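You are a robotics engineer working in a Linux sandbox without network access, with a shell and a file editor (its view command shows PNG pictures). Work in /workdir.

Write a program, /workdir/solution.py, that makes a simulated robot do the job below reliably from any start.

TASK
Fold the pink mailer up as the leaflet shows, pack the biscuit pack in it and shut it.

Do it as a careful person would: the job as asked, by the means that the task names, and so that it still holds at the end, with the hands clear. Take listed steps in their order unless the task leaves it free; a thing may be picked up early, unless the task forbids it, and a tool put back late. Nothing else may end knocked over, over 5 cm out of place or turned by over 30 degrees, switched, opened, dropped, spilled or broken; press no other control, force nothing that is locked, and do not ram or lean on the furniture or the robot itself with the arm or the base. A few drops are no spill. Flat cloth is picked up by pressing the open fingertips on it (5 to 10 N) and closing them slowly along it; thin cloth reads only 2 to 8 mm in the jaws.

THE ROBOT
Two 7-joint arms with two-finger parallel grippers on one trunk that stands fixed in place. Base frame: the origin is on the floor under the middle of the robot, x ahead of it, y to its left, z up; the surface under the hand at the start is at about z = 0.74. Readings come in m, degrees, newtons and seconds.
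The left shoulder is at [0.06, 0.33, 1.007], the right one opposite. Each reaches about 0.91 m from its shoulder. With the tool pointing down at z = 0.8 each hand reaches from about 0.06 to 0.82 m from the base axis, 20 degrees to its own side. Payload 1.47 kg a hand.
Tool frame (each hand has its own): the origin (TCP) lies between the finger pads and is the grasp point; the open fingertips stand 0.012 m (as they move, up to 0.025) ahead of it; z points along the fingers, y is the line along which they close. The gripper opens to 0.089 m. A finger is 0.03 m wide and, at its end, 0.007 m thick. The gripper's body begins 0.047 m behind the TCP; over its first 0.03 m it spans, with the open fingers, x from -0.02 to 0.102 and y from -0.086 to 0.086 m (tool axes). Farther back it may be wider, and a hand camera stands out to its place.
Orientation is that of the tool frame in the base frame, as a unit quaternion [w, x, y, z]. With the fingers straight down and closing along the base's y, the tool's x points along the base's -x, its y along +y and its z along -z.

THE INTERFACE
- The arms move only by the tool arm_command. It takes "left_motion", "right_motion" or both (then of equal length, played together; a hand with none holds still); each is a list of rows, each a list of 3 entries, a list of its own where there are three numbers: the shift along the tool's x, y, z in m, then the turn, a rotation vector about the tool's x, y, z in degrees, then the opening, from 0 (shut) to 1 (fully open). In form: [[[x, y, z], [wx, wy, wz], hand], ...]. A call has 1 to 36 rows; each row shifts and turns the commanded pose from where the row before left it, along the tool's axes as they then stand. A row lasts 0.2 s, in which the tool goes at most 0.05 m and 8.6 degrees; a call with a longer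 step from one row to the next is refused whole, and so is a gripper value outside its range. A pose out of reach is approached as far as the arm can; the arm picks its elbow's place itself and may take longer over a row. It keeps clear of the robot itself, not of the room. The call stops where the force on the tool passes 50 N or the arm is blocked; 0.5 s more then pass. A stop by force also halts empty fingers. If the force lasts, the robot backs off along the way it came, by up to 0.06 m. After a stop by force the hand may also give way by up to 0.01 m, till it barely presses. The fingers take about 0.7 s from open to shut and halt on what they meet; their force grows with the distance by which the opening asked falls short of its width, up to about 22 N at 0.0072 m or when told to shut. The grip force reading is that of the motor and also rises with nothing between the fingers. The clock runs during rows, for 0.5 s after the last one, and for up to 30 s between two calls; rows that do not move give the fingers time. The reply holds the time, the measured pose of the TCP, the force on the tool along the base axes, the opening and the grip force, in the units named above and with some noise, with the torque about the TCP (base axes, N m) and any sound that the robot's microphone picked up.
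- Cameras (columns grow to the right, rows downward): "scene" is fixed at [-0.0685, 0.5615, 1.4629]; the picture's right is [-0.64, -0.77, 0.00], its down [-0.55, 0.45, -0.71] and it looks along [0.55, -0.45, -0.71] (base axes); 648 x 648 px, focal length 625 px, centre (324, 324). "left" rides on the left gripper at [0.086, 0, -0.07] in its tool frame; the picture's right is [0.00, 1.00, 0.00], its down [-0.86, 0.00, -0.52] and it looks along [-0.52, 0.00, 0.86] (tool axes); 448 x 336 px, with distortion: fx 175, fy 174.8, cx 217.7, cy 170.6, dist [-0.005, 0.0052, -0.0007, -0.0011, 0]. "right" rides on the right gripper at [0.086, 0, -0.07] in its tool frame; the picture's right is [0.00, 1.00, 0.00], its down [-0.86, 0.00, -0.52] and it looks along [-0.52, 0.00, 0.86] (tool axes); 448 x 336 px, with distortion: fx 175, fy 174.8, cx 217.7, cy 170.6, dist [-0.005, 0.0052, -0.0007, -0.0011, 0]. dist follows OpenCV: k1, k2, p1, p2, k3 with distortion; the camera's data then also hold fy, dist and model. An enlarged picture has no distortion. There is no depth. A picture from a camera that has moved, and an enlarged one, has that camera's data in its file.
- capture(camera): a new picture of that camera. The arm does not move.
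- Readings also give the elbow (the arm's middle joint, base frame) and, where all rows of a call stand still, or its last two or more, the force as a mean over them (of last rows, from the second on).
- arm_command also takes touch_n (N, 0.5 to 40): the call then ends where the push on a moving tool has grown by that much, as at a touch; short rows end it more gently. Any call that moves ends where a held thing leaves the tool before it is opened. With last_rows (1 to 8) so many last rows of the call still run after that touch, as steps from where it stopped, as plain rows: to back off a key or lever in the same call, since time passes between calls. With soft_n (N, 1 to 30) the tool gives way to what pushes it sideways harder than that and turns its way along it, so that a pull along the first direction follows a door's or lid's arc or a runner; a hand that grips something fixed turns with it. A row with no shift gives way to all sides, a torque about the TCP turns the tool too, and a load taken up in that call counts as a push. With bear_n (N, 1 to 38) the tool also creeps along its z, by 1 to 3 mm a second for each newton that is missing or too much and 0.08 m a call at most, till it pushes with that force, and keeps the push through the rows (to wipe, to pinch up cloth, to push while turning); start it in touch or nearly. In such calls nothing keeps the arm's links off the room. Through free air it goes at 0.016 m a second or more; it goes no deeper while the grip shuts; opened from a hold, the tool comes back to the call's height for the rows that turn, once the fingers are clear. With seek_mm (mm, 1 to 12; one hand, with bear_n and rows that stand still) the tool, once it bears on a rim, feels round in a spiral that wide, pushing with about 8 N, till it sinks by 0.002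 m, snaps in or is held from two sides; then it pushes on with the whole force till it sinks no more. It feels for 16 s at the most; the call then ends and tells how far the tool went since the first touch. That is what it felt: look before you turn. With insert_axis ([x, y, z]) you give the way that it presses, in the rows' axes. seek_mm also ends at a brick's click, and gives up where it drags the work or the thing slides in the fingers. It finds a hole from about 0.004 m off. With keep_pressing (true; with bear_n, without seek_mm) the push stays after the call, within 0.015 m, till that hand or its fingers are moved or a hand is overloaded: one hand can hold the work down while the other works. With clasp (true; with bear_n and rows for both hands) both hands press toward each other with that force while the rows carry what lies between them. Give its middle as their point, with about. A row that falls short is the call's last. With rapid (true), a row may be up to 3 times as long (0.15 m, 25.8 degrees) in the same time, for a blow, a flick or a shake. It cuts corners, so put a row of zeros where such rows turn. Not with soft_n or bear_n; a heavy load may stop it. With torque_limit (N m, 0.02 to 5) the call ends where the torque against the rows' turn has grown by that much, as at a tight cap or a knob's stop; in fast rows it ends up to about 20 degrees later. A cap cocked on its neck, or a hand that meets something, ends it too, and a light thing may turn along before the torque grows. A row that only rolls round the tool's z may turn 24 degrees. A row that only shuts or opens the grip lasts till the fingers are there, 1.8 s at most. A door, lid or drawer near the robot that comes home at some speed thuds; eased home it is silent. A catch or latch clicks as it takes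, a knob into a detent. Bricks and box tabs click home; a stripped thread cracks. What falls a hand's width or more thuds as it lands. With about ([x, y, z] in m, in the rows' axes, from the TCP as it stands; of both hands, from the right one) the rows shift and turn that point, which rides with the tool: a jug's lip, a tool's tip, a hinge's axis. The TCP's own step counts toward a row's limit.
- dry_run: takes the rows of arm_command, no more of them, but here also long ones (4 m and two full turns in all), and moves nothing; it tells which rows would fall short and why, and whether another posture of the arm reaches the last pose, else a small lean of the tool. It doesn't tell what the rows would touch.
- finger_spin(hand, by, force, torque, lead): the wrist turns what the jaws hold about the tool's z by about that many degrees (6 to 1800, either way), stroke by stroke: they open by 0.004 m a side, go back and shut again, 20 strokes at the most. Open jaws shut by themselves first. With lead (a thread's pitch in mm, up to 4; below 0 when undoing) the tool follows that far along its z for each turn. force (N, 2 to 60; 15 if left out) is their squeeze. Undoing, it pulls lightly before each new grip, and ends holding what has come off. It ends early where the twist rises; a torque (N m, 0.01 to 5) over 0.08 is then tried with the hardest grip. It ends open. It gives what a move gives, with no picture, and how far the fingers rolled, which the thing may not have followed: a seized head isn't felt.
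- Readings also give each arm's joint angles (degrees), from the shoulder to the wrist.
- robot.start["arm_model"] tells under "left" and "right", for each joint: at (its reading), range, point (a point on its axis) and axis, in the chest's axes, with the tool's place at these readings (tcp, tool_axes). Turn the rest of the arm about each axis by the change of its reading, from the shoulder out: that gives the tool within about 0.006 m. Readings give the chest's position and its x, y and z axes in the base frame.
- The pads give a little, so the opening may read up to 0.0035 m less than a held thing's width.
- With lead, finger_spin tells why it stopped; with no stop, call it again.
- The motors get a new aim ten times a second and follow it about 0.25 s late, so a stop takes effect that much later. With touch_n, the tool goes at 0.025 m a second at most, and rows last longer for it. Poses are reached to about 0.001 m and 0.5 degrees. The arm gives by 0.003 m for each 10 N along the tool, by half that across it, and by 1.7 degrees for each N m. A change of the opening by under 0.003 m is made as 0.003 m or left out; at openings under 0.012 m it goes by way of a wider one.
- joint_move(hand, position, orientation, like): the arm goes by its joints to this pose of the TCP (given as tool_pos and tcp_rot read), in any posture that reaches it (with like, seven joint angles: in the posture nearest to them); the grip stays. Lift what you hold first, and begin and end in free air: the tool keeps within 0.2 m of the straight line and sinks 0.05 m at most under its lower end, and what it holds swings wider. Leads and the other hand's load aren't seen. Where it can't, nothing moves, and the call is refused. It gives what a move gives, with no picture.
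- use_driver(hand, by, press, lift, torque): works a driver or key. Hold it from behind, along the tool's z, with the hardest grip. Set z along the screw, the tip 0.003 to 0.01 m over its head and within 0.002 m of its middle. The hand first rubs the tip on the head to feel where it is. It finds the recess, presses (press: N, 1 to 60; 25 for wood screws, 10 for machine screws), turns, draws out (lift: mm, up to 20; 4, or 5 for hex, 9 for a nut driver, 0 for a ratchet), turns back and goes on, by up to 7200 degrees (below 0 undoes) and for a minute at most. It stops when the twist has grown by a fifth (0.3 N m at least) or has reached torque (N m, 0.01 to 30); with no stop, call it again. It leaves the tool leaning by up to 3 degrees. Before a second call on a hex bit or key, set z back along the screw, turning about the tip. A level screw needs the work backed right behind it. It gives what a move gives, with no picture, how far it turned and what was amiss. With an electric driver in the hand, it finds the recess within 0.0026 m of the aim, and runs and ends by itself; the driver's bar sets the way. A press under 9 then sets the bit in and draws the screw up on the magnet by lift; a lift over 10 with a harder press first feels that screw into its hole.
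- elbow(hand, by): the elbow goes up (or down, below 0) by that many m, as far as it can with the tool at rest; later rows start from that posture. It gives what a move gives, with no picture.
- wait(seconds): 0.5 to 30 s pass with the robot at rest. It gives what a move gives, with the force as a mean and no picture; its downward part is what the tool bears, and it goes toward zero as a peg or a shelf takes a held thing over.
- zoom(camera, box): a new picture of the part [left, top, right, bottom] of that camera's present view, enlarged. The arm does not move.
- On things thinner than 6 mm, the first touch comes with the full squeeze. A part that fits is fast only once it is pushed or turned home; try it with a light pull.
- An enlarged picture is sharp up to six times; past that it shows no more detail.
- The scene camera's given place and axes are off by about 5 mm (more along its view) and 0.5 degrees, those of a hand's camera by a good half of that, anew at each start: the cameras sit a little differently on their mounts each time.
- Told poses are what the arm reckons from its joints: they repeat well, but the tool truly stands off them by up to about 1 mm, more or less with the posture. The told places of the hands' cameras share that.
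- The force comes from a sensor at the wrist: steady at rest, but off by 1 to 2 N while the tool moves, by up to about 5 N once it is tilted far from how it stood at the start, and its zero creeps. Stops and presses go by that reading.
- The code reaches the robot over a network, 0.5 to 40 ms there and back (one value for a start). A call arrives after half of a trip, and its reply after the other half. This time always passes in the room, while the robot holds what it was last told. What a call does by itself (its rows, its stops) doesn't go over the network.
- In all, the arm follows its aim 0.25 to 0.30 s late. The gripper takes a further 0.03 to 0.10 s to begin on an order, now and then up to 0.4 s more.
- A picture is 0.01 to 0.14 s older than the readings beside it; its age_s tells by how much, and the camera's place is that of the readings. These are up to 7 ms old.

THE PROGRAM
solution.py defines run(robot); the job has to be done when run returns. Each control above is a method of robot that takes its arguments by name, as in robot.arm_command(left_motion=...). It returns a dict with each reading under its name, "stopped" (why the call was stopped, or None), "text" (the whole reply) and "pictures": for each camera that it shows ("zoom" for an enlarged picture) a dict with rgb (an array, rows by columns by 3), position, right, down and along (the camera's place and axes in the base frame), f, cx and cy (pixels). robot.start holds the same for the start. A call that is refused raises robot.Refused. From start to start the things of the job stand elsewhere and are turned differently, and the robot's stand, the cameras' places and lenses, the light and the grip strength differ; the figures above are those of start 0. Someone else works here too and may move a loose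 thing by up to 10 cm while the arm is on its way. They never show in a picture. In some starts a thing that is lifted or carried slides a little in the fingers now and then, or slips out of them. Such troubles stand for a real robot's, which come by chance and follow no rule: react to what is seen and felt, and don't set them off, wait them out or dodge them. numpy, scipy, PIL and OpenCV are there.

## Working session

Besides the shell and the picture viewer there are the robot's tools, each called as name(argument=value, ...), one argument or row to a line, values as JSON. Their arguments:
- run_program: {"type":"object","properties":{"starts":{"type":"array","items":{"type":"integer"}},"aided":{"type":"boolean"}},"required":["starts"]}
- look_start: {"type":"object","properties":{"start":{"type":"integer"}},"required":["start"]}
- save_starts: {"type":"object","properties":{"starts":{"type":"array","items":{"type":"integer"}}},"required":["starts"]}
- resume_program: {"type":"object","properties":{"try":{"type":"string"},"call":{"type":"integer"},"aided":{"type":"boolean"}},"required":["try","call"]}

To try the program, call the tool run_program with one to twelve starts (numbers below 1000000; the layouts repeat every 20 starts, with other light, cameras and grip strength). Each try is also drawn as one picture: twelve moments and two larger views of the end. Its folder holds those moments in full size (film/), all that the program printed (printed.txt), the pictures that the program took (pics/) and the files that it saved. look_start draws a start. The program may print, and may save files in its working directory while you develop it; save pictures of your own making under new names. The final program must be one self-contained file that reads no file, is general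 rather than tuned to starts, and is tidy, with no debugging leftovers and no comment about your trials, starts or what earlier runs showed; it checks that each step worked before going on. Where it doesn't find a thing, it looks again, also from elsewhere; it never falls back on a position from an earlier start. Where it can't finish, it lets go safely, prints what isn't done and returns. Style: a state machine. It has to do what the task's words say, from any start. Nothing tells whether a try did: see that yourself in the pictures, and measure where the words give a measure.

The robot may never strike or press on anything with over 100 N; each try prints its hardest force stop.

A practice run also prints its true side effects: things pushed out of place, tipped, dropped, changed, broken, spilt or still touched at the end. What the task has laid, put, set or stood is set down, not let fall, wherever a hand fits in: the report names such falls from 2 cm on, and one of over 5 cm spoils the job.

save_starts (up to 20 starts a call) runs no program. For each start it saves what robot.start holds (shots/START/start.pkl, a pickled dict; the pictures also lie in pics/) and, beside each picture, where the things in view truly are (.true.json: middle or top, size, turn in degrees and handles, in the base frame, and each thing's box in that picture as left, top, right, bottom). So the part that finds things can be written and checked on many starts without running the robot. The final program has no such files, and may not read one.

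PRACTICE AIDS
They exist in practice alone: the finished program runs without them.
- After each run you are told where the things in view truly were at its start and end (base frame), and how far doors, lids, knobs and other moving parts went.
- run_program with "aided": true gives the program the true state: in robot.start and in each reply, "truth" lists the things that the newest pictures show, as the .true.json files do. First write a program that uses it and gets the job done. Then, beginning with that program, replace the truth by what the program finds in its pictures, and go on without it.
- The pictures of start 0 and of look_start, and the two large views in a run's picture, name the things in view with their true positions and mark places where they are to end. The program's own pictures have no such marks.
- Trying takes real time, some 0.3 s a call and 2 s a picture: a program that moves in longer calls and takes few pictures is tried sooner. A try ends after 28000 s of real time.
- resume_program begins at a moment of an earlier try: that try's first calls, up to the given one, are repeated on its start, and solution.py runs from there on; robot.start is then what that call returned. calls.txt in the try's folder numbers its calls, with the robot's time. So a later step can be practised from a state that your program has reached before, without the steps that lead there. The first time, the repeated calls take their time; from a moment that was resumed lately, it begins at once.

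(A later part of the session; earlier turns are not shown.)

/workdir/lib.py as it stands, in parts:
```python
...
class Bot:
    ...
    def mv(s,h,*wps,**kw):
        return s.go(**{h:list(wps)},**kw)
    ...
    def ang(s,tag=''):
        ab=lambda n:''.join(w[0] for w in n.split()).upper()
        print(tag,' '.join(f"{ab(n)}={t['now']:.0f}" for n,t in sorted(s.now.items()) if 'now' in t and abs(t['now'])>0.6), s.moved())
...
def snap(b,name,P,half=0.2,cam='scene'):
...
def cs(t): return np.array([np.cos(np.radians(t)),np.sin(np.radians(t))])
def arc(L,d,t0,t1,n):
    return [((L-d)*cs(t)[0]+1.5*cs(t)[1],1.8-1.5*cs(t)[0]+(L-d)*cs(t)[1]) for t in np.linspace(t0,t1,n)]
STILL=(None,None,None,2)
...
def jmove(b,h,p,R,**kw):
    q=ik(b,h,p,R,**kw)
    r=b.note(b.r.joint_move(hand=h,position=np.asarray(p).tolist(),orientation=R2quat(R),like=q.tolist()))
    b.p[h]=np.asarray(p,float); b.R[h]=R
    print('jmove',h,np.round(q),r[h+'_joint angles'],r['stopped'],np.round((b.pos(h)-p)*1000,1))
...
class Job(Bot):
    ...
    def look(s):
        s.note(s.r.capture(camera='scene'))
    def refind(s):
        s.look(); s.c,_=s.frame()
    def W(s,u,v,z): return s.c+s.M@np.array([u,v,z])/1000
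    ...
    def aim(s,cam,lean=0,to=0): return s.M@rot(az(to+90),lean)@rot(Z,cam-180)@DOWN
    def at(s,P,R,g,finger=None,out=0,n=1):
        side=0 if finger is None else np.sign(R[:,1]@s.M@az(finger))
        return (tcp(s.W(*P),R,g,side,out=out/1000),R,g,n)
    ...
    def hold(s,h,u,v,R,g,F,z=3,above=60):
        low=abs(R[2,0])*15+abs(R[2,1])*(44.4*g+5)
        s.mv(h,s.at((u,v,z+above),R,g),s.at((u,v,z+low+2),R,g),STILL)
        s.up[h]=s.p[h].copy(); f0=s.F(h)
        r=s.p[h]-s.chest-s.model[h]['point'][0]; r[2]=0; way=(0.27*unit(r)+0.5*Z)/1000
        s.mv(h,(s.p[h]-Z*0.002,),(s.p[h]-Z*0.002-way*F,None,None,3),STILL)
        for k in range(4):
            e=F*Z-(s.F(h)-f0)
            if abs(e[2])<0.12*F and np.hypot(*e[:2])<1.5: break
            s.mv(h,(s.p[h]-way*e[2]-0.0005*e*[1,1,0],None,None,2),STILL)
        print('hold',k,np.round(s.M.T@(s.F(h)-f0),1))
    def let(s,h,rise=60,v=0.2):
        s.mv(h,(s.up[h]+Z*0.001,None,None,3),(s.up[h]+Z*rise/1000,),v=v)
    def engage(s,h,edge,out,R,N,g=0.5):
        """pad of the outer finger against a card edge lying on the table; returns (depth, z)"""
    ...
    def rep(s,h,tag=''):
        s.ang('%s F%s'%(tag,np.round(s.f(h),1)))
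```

View /workdir/v/a.png

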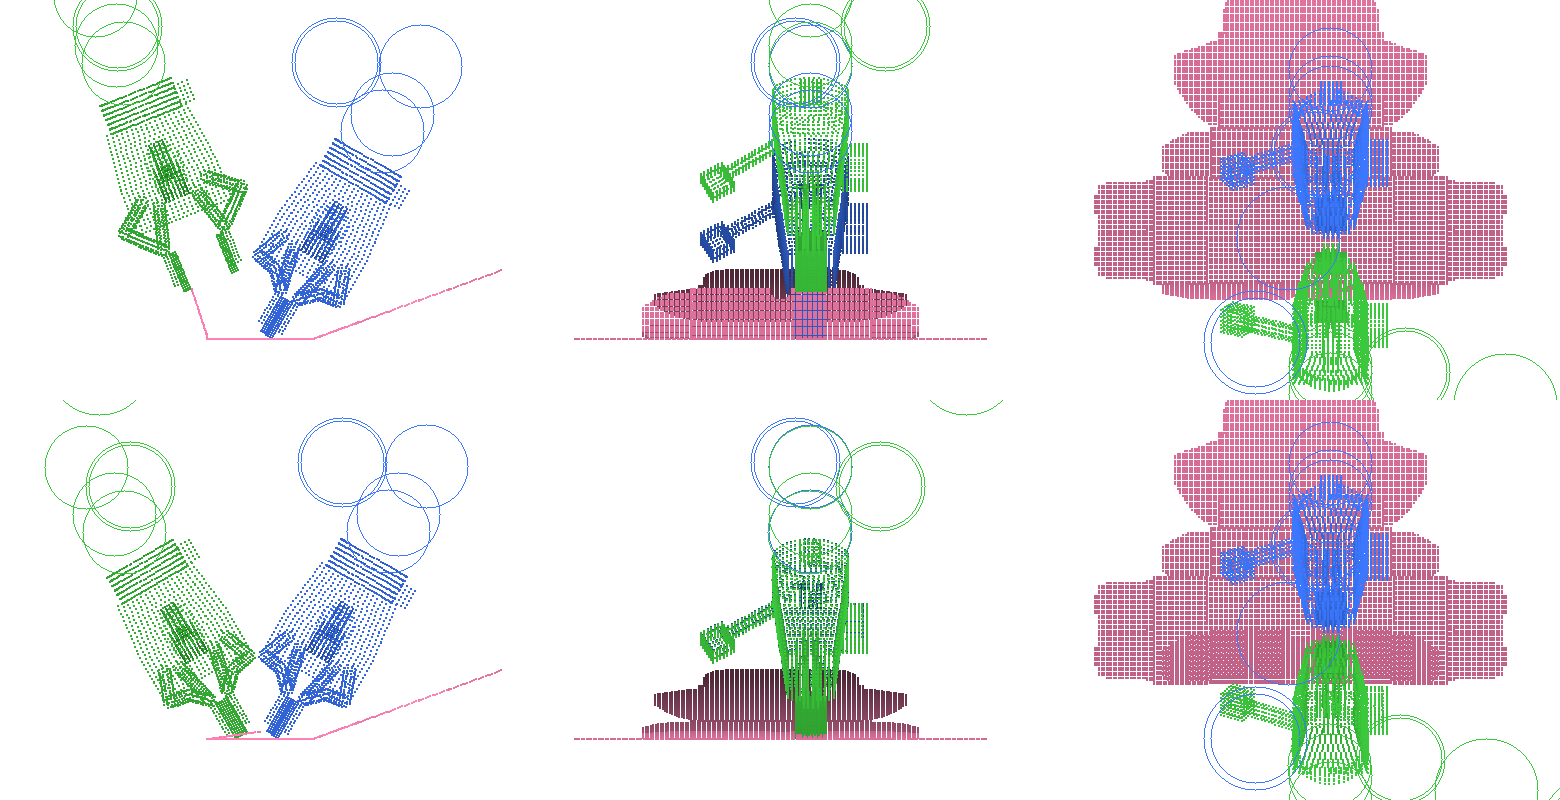

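```bash
cd /workdir; python3 - <<'E'
s=open('lib.py').read()
s=s.replace("""        low=abs(R[2,0])*15+abs(R[2,1])*(44.4*g+5)""","""        low=abs(R[2,0])*14+abs(R[2,1])*(44.4*g+5)""")
s=s.replace("""        s.mv(h,(s.up[h]+Z*0.001,None,None,3),(s.up[h]+Z*rise/1000,),v=v)""","""        for k in range(2):
            if not s.mv(h,(s.up[h]+Z*0.001,None,None,3),(s.up[h]+Z*rise/1000,),v=v)['stopped']: break""")
open('lib.py','w').write(s)
E
cat > e.py <<'E'
def run(robot):
    b=Job(robot); V=-30
    RL=b.aim(90,32,0); R=b.aim(90,5,180)
    jmove(b,'left',b.W(60,150,200),RL); jmove(b,'right',b.W(-100,-150,200),R)
    # page turn
    b.hold('left',72,V,RL,0,25)
    d,z=b.engage('right',(-105.2,V),180,R,9); b.look()
    def C(hinge,L,t,d,R,up=1): 
        e,zz=arc(L,0,t,t,1)[0]
        return b.at((hinge-e+d,V,z+zz+up),R,.5,180)
    for ts,dd in (((2,4,6,8),d),((11,14,17,20),d),((23,26,29,32),d),((35,38,41,44),d)):
        b.mv('right',*[C(52.5,157.7,t,dd,R) for t in ts],STILL,v=0.05); b.rep('right',ts[-1])
    b.mv('right',*[C(52.5,157.7,t,d*.7,R) for t in (38,32,26,20)],C(52.5,157.7,17,-10,R),STILL,v=0.1); b.rep('right','rel')
    b.mv('right',b.at((-135,V,100),R,.5,180))
    b.let('left',50,v=0.05); b.refind(); b.ang('let')
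    # front wall
    b.hold('left',18,V,RL,0,28)
    d,z=b.engage('right',(-105.2,V),180,R,13); b.look()
    for ts,dd in (((4,8,12,16),d),((20,24,28,32),d),((38,44,50),d*.8),((57,64,72),d*.6)):
        b.mv('right',*[C(-52.5,52.7,t,dd,b.aim(90,5+max(0,t-30)*.4,180),1) for t in ts],STILL,v=0.03); b.rep('right',ts[-1])
    snap(b,'s1',b.W(0,0,50),0.25)
    R=b.aim(90,22,180)
    b.mv('right',b.at((-62,V,38),R,.5,180),STILL,v=.05); b.rep('right','slide')
    for u in (-70,-78,-86,-100):
        b.mv('right',b.at((u,V,38),R,.5,180),STILL,v=.05); b.rep('right',u)
    R=b.aim(90,36,180)
    b.mv('right',b.at((-100,V,70),R,.5,180),b.at((-110,V,70),R,0,180),b.at((-110,V,35),R,0,180))
    def P(t,r=38): return b.at((-52.5-r*cs(t)[0]-1.5*cs(t)[1],V,1.5+r*cs(t)[1]-1.5*cs(t)[0]),R,0,0,6.5)
    b.mv('right',P(50),P(70))
    for t in (90,110,130,150,165,172,178):
        b.mv('right',P(t),STILL,v=.05); b.rep('right',t)
    snap(b,'s2',b.W(0,0,50),0.25)
    for t in (170,160,145,130,115,100,85):
        b.mv('right',P(t),STILL,v=.05); b.rep('right',t)
    b.mv('right',b.at((-100,V,70),R,0))
    b.let('left'); b.refind(); b.ang('end')
E
cat lib.py e.py > solution.py
```

```text
(no output)
```

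run_program(
  starts=[19],
  aided=true,
)

```text
start 19: the program ran to its end; ended at 74 s after 55 calls; force stops 0; side effects: none; picture: runs/023_start19/film.png
truly, at the start (base frame, m): pink mailer middle [0.385, 0.194, 0.741], turned -94.0 degrees; biscuit pack middle [0.545, -0.118, 0.75], turned 140.0 degrees; pink mailer inside top [0.389, 0.194, 0.743], turned -94.0 degrees; pink mailer left inner wall middle [0.397, 0.373, 0.741], turned to 0.0 degrees (shut 90.0, open 0.0); pink mailer left wall top middle [0.395, 0.344, 0.741], turned to 0.0 degrees (shut 90.0, open 0.0); pink mailer left back ear middle [0.47, 0.301, 0.741], turned to 0.0 degrees (shut 90.0, open 0.0); pink mailer left outer wall middle [0.393, 0.314, 0.741], turned to -0.0 degrees (shut 90.0, open 0.0); pink mailer left lid wing middle [0.548, 0.285, 0.741], turned to 0.0 degrees (shut 90.0, open 0.0); pink mailer left front ear middle [0.315, 0.312, 0.741], turned to -0.0 degrees (shut 90.0, open 0.0); pink mailer right inner wall middle [0.373, 0.015, 0.741], turned to 0.0 degrees (shut 90.0, open 0.0); pink mailer back wall middle [0.464, 0.189, 0.741], turned to -0.0 degrees (shut 90.0, open 0.0); pink mailer right wall top middle [0.375, 0.045, 0.741], turned to 0.0 degrees (shut 90.0, open 0.0); pink mailer lid middle [0.541, 0.184, 0.741], turned to -0.0 degrees (shut 90.0, open 0.0); pink mailer right outer wall middle [0.377, 0.074, 0.741], turned to -0.0 degrees (shut 90.0, open 0.0); pink mailer right back ear middle [0.455, 0.077, 0.741], turned to 0.0 degrees (shut 90.0, open 0.0); pink mailer tuck flap middle [0.615, 0.179, 0.741], turned to -0.0 degrees (shut 90.0, open 0.0)
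truly, at the end (base frame, m): pink mailer middle [0.385, 0.195, 0.741], turned -94.0 degrees; biscuit pack middle [0.545, -0.118, 0.75], turned 140.0 degrees; pink mailer inside top [0.389, 0.194, 0.743], turned -94.0 degrees; pink mailer back wall middle [0.463, 0.189, 0.748], turned to 14.4 degrees (shut 90.0, open 0.0); pink mailer front wall middle [0.307, 0.2, 0.749], turned to 17.6 degrees (shut 90.0, open 0.0); pink mailer right back ear middle [0.454, 0.077, 0.748], turned to 0.3 degrees (shut 90.0, open 0.0); pink mailer right outer wall middle [0.376, 0.075, 0.742], turned to 0.6 degrees (shut 90.0, open 0.0); pink mailer lid middle [0.537, 0.184, 0.767], turned to -0.2 degrees (shut 90.0, open 0.0); pink mailer right front ear middle [0.301, 0.087, 0.749], turned to 0.0 degrees (shut 90.0, open 0.0); pink mailer right wall top middle [0.374, 0.045, 0.742], turned to -0.0 degrees (shut 90.0, open 0.0); pink mailer right lid wing middle [0.531, 0.083, 0.767], turned to 0.2 degrees (shut 90.0, open 0.0); pink mailer left back ear middle [0.469, 0.302, 0.748], turned to 0.1 degrees (shut 90.0, open 0.0); pink mailer right inner wall middle [0.372, 0.016, 0.742], turned to -0.0 degrees (shut 90.0, open 0.0); pink mailer left outer wall middle [0.393, 0.314, 0.742], turned to 0.5 degrees (shut 90.0, open 0.0); pink mailer left front ear middle [0.316, 0.312, 0.749], turned to -0.0 degrees (shut 90.0, open 0.0); pink mailer left lid wing middle [0.545, 0.285, 0.767], turned to 0.0 degrees (shut 90.0, open 0.0)
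truly, parts that move: pink mailer left inner wall turns from 90 (shut) to 0 (open) degrees: 0 at the start, 0 to 0 on the way, 0 at the end; pink mailer left wall top turns from 90 (shut) to 0 (open) degrees: 0 at the start, 0 to 0 on the way, 0 at the end; pink mailer left back ear turns from 90 (shut) to 0 (open) degrees: 0 at the start, 0 to 0.1 on the way, 0.1 at the end; pink mailer left outer wall turns from 90 (shut) to 0 (open) degrees: -0 at the start, -0 to 2.9 on the way, 0.5 at the end; pink mailer left lid wing turns from 90 (shut) to 0 (open) degrees: 0 at the start, 0 to 0 on the way, 0 at the end; pink mailer left front ear turns from 90 (shut) to 0 (open) degrees: -0 at the start, -0 to -0 on the way, -0 at the end; pink mailer right inner wall turns from 90 (shut) to 0 (open) degrees: 0 at the start, 0 to 0 on the way, -0 at the end; pink mailer back wall turns from 90 (shut) to 0 (open) degrees: -0 at the start, -0 to 42.7 on the way, 14.4 at the end
```

```bash
cd /workdir; ./L
```

```text
jmove left [-0. 14. 0. 103. -2. 94. 86.] [0.0, 14.1, -0.1, 103.3, -2.0, 94.6, 86.5] None [0.5 -0.1 0. ]
jmove right [63. -6. -0. 128. -6. 55. -20.] [54.3, -5.8, 8.3, 128.5, -4.7, 55.2, -20.9] None [-0.1 0.3 0. ]
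hold 1 [0.5 0.1 24.5]
engage z 0.6 d 9.9 [-8.9 -1.6 2.3]|8 F[-8. -0.2 0.3] BW=7 FW=3 ROW=1 ((0.386, 0.194, 0.748), -94.0, 7)|20 F[-7.4 -0.7 0.7] BW=18 FW=7 ROW=2 ((0.388, 0.194, 0.758), -94.0, 18)|32 F[-5.7 0.2 1.6] BW=30 FW=7 ROW=3 ((0.393, 0.194, 0.768), -94.0, 31)|44 F[-3.9 0.7 1.6] BW=43 FW=7 ROW=4 ((0.4, 0.193, 0.777), -94.0, 43)
rel F[-0.2 0.1 0.3] BW=16 FW=1 ROW=3 ((0.387, 0.194, 0.756), -94.0, 16)
let BW=16 FW=1 ROW=1 
hold 0 [1.1 0.8 28. ]
engage z 0.7 d 11.9 [-13.1 -2. 2.1]|16 F[-12.2 0. -1.6] BW=14 FW=16 ((0.385, 0.194, 0.741), -94.0, 0)|32 F[-10.6 -1.5 1.5] BW=14 FW=34 |50 F[-0.2 0.4 0.1] BW=14 FW=18 |72 F[-0.6 0.5 -0.1] BW=14 FW=18 
slide F[-0.4 0.5 0.2] BW=14 FW=18 |-70 F[-0.4 0.6 0. ] BW=14 FW=18 |-78 F[-0.3 0.6 0. ] BW=14 FW=18 |-86 F[-0.4 0.6 -0.1] BW=14 FW=18 |-100 F[-0.3 0.6 0. ] BW=14 FW=18 |90 F[-0.6 0.8 0.2] BW=14 FW=18 |110 F[-0.7 0.8 0.1] BW=14 FW=18 |130 F[-0.7 0.9 0. ] BW=14 FW=18 |150 F[-0.5 0.6 0.1] BW=14 FW=18 |165 F[-0.5 0.7 0. ] BW=14 FW=18 |172 F[-0.5 0.7 -0.1] BW=14 FW=18 |178 F[-0.8 0.7 0. ] BW=14 FW=18 |170 F[-0.6 0.9 0. ] BW=14 FW=18 |160 F[-0.7 0.8 0. ] BW=14 FW=18 |145 F[-0.6 0.8 0. ] BW=14 FW=18 |130 F[-0.6 0.8 0. ] BW=14 FW=18 |115 F[-0.5 0.8 0. ] BW=14 FW=18 |100 F[-0.7 0.8 0. ] BW=14 FW=18 |85 F[-0.7 0.8 0.1] BW=14 FW=18 
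end BW=14 FW=18 ((0.385, 0.195, 0.741), -94.0, 0)|
```

```bash
cd /workdir; ls; cat lib.py
```

```text
L
card.py
clr.py
e.py
geo.py
lib.py
lib0.py
model.pkl
mont.py
pics
poses.pkl
runs
shots
solution.py
start0
t.py
v
import numpy as np, cv2, time, json
from scipy.spatial.transform import Rotation as Rot
np.set_printoptions(precision=4, suppress=True, linewidth=200)
TZ=0.74
_log=None
def print(*a):
    global _log
    if _log is None: _log=open('log.txt','w')
    _log.write(' '.join(str(x) for x in a)+'\n'); _log.flush()
def tipz(g): return (24.55-55+np.sqrt(55**2-(44.4*g-9.5)**2))/1000
def tcp(P,R,g,side,x=0,back=0,out=0):
    return P-R@np.array([x,side*(0.0444*g+out),tipz(g)-back])
def unit(v):
    v=np.asarray(v,float); return v/np.linalg.norm(v)
def rot(axis,deg):
    return Rot.from_rotvec(unit(axis)*np.radians(deg)).as_matrix()
X,Y,Z=np.eye(3)
DOWN=np.array([[-1.,0,0],[0,1,0],[0,0,-1]])
def quat2R(q): return Rot.from_quat([q[1],q[2],q[3],q[0]]).as_matrix()
def R2quat(R):
    q=Rot.from_matrix(R).as_quat(); return [float(q[3]),float(q[0]),float(q[1]),float(q[2])]
class Bot:
    def __init__(s,robot):
        s.r=robot; s.last=robot.start; s.n=0
        s.p={};s.R={};s.g={}
        for h in('left','right'):
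            s.sync(h); s.g[h]=min(1,s.last[h+'_width']/0.0888)
            if s.g[h]<0.03: s.g[h]=0
        s.T={}; s.M=np.eye(3); s.model=robot.start.get('arm_model'); s.chest=np.array(robot.start['chest position'])
        s.note(robot.start)
    def note(s,r):
        if "left_tool_pos" in r: s.last=r
        if r.get('truth'):
            t=r['truth']; t=t['things'] if isinstance(t,dict) else t
            s.now={x['name'].replace('pink mailer ',''):x for x in t}
            s.T.update(s.now)
        return r
    def sync(s,h):
        s.p[h]=np.array(s.last[h+'_tool_pos']); s.R[h]=quat2R(s.last[h+'_tcp_rot'])
    def pos(s,h): return np.array(s.last[h+'_tool_pos'])
    def F(s,h): return np.array(s.last[h+'_contact_force'])
    def plan(s,h,wps,v,w):
        p,R,g=s.p[h],s.R[h],s.g[h]; out=[]
        for wp in wps:
            P,Q,G=(list(wp)+[None]*3)[:3]
            P=p if P is None else np.asarray(P,float); Q=R if Q is None else Q; G=g if G is None else G
            rv=Rot.from_matrix(R.T@Q).as_rotvec()
            n=max(1,int(np.ceil(max(np.linalg.norm(P-p)/(v*.2),np.degrees(np.linalg.norm(rv))/(w*.2))-1e-6)))
            if len(wp)>3: n=max(n,wp[3])
            for k in range(1,n+1):
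                out.append((p+(P-p)*k/n,R@Rot.from_rotvec(rv*k/n).as_matrix(),g+(G-g)*k/n))
            p,R,g=P,Q,G
        return out
    def play(s,tr,**kw):
        n=max(len(t) for t in tr.values())
        for h in tr: tr[h]=tr[h]+[tr[h][-1]]*(n-len(tr[h]))
        for a in range(0,n,36):
            args={}; p0=dict(s.p)
            for h,t in tr.items():
                rows=[]
                for P,Q,G in t[a:a+36]:
                    rows.append([(s.R[h].T@(P-s.p[h])).tolist(),np.degrees(Rot.from_matrix(s.R[h].T@Q).as_rotvec()).tolist(),float(np.clip(G,0,1))])
                    s.p[h],s.R[h],s.g[h]=P,Q,G
                args[h+'_motion']=rows
            r=s.note(s.r.arm_command(**args,**kw)); s.n+=1
            if r['stopped']:
                print('STOP',r['stopped'][:90])
                for h in tr:
                    pts=np.array([p0[h]]+[t[0] for t in tr[h][a:a+36]]); m=s.pos(h); best=None
                    for k in range(len(pts)-1):
                        d=pts[k+1]-pts[k]; f=np.clip((m-pts[k])@d/max(d@d,1e-12),0,1); e=np.linalg.norm(pts[k]+f*d-m)
                        if best is None or e<best[0]: best=(e,pts[k]+f*d,tr[h][a+k])
                    s.p[h],s.R[h],s.g[h]=best[1],best[2][1],best[2][2]
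                break
        return r
    def go(s,left=None,right=None,v=0.2,w=40,**kw):
        tr={h:s.plan(h,wps,v,w) for h,wps in(('left',left),('right',right)) if wps}
        return s.play(tr,**kw)
    def mv(s,h,*wps,**kw):
        return s.go(**{h:list(wps)},**kw)
    def st(s,tag=''):
        print(tag,'t=%.1f'%s.last['clock'],*[f"{h[0].upper()} e{np.round(s.M.T@(s.pos(h)-s.p[h])*1000,1)} F{np.round(s.M.T@s.F(h),1)} w{s.last[h+'_width']*1000:.0f}".replace('  ',' ') for h in('left','right')])
    def ang(s,tag=''):
        ab=lambda n:''.join(w[0] for w in n.split()).upper()
        print(tag,' '.join(f"{ab(n)}={t['now']:.0f}" for n,t in sorted(s.now.items()) if 'now' in t and abs(t['now'])>0.6), s.moved())
    def moved(s):
        m=s.now.get('pink mailer')
        if not m: return ''
        k=(tuple(m['centre']),m['yaw'],m['tilt']); o=getattr(s,'k0',None); s.k0=k
        return '' if k==o else k
    def frame(s):
        m=s.T['pink mailer']; c=np.array(m['centre']); c[2]=TZ
        a=np.radians(m['yaw']+90)
        s.M=rot(Z,np.degrees(a)); return c,s.M
def project(pic,P):
    d=np.asarray(P,float)-pic['position']
    z=d@pic['along']
    return np.stack([pic['cx']+pic['f']*(d@pic['right'])/z,pic['cy']+pic['f']*(d@pic['down'])/z],-1)
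def snap(b,name,P,half=0.2,cam='scene'):
    pic=b.r.start['pictures'].get(cam) if cam=='scene' and b.r.start['pictures'].get(cam) else None
    if pic is None:
        pic=b.note(b.r.capture(camera=cam))['pictures'][cam]
    c=project(pic,P); k=half*pic['f']/((np.asarray(P)-pic['position'])@pic['along'])
    H,W=pic['rgb'].shape[:2]; k=min(k,H/2)
    c=np.clip(c,k,[W-k,H-k])
    r=b.note(b.r.zoom(camera=cam,box=[int(c[0]-k),int(c[1]-k),int(c[0]+k),int(c[1]+k)]))
    cv2.imwrite(name+'.png',r['pictures']['zoom']['rgb'][:,:,::-1])
    return r['pictures']['zoom']
def cs(t): return np.array([np.cos(np.radians(t)),np.sin(np.radians(t))])
def arc(L,d,t0,t1,n):
    return [((L-d)*cs(t)[0]+1.5*cs(t)[1],1.8-1.5*cs(t)[0]+(L-d)*cs(t)[1]) for t in np.linspace(t0,t1,n)]
STILL=(None,None,None,2)
from scipy.optimize import least_squares
def fk(m,q):
    R=np.eye(3); t=np.zeros(3); pts=[]
    for pt,ax,a0,a in zip(m['point'],m['axis'],m['at'],q):
        pts.append(R@pt+t)
        Q=rot(ax,a-a0); t=t+R@(np.array(pt)-Q@pt); R=R@Q
    return R@m['tcp']+t,R@np.array(m['tool_axes']).T,np.array(pts)
def ik(b,h,p,R,q7=None,swivel=0):
    m=b.model[h]; lim=np.array(m['range']); best=None
    d=np.asarray(p)-b.chest-m['point'][0]; sg=m['axis'][0][2]
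    yaw=np.degrees(np.arctan2(d[1],d[0]))
    for w in ([-120,0,120] if q7 is None else [q7]):
        q0=np.array([sg*yaw,10,0,120,0,50,w],float)
        def res(q):
            P,Q,_=fk(m,q)
            return np.r_[(P+b.chest-p)*1000,Rot.from_matrix(Q.T@R).as_rotvec()*300,(q[2]-swivel)*0.01,np.maximum(0,lim[:,0]+25-q)*0.03,np.maximum(0,q-lim[:,1]+25)*0.03]
        r=least_squares(res,q0,bounds=(lim[:,0],lim[:,1]),max_nfev=40)
        if best is None or r.cost<best.cost: best=r
    return best.x
def jmove(b,h,p,R,**kw):
    q=ik(b,h,p,R,**kw)
    r=b.note(b.r.joint_move(hand=h,position=np.asarray(p).tolist(),orientation=R2quat(R),like=q.tolist()))
    b.p[h]=np.asarray(p,float); b.R[h]=R
    print('jmove',h,np.round(q),r[h+'_joint angles'],r['stopped'],np.round((b.pos(h)-p)*1000,1))
def press(b,h,F,lat=(0,0)):
    f0=b.F(h); want=np.array([lat[0],lat[1],F]); 
    for k in range(6):
        e=want-(b.F(h)-f0)
        if k and abs(e[2])<1.5 and np.hypot(*e[:2])<1.2: break
        b.mv(h,(b.p[h]-e*np.array([0.0004,0.0004,0.00042]),None,None,2),STILL)
    print('press',k,np.round(b.F(h)-f0,1))
# ---------------- mailer-frame helpers (mm, degrees) ----------------
import pickle
def az(a): return np.array([np.cos(np.radians(a)),np.sin(np.radians(a)),0.])
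class Job(Bot):
    def __init__(s,robot):
        super().__init__(robot)
        if s.model is None: s.model=pickle.load(open('/workdir/model.pkl','rb'))
        s.up={}
        if 'pink mailer' not in s.T: s.look()
        s.c,_=s.frame()
    def look(s):
        s.note(s.r.capture(camera='scene'))
    def refind(s):
        s.look(); s.c,_=s.frame()
    def W(s,u,v,z): return s.c+s.M@np.array([u,v,z])/1000
    def U(s,P): return s.M.T@(np.asarray(P)-s.c)*1000
    def aim(s,cam,lean=0,to=0): return s.M@rot(az(to+90),lean)@rot(Z,cam-180)@DOWN
    def at(s,P,R,g,finger=None,out=0,n=1):
        side=0 if finger is None else np.sign(R[:,1]@s.M@az(finger))
        return (tcp(s.W(*P),R,g,side,out=out/1000),R,g,n)
    def f(s,h): return s.M.T@s.F(h)
    def hold(s,h,u,v,R,g,F,z=3,above=60):
        low=abs(R[2,0])*14+abs(R[2,1])*(44.4*g+5)
        s.mv(h,s.at((u,v,z+above),R,g),s.at((u,v,z+low+2),R,g),STILL)
        s.up[h]=s.p[h].copy(); f0=s.F(h)
        r=s.p[h]-s.chest-s.model[h]['point'][0]; r[2]=0; way=(0.27*unit(r)+0.5*Z)/1000
        s.mv(h,(s.p[h]-Z*0.002,),(s.p[h]-Z*0.002-way*F,None,None,3),STILL)
        for k in range(4):
            e=F*Z-(s.F(h)-f0)
            if abs(e[2])<0.12*F and np.hypot(*e[:2])<1.5: break
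            s.mv(h,(s.p[h]-way*e[2]-0.0005*e*[1,1,0],None,None,2),STILL)
        print('hold',k,np.round(s.M.T@(s.F(h)-f0),1))
    def let(s,h,rise=60,v=0.2):
        for k in range(2):
            if not s.mv(h,(s.up[h]+Z*0.001,None,None,3),(s.up[h]+Z*rise/1000,),v=v)['stopped']: break
    def engage(s,h,edge,out,R,N,g=0.5):
        """pad of the outer finger against a card edge lying on the table; returns (depth, z)"""
        n=az(out); C=lambda e,z:s.at(np.array([*edge,0])+n*e+Z*z,R,g,out)
        s.mv(h,C(8,40),C(8,2.5),STILL); f0=s.F(h); z=2.5
        for k in range(8):
            z-=1 if k else 2; s.mv(h,C(8,z),STILL); f=(s.F(h)-f0)[2]
            if f>0.6: break
        z+=f*0.4-0.2; d=N*0.8
        s.mv(h,C(0,z),C(-d,z)[:3]+(3,),STILL)
        for k in range(3):
            f=s.M.T@(s.F(h)-f0)@n
            if f>N*.88: break
            d+=min(3,(N-f)*.8); s.mv(h,C(-d,z),STILL)
        print('engage z %.1f d %.1f'%(z,d),np.round(s.f(h),1)); s.f0=f0
        return d,z
    def rep(s,h,tag=''):
        s.ang('%s F%s'%(tag,np.round(s.f(h),1)))
```

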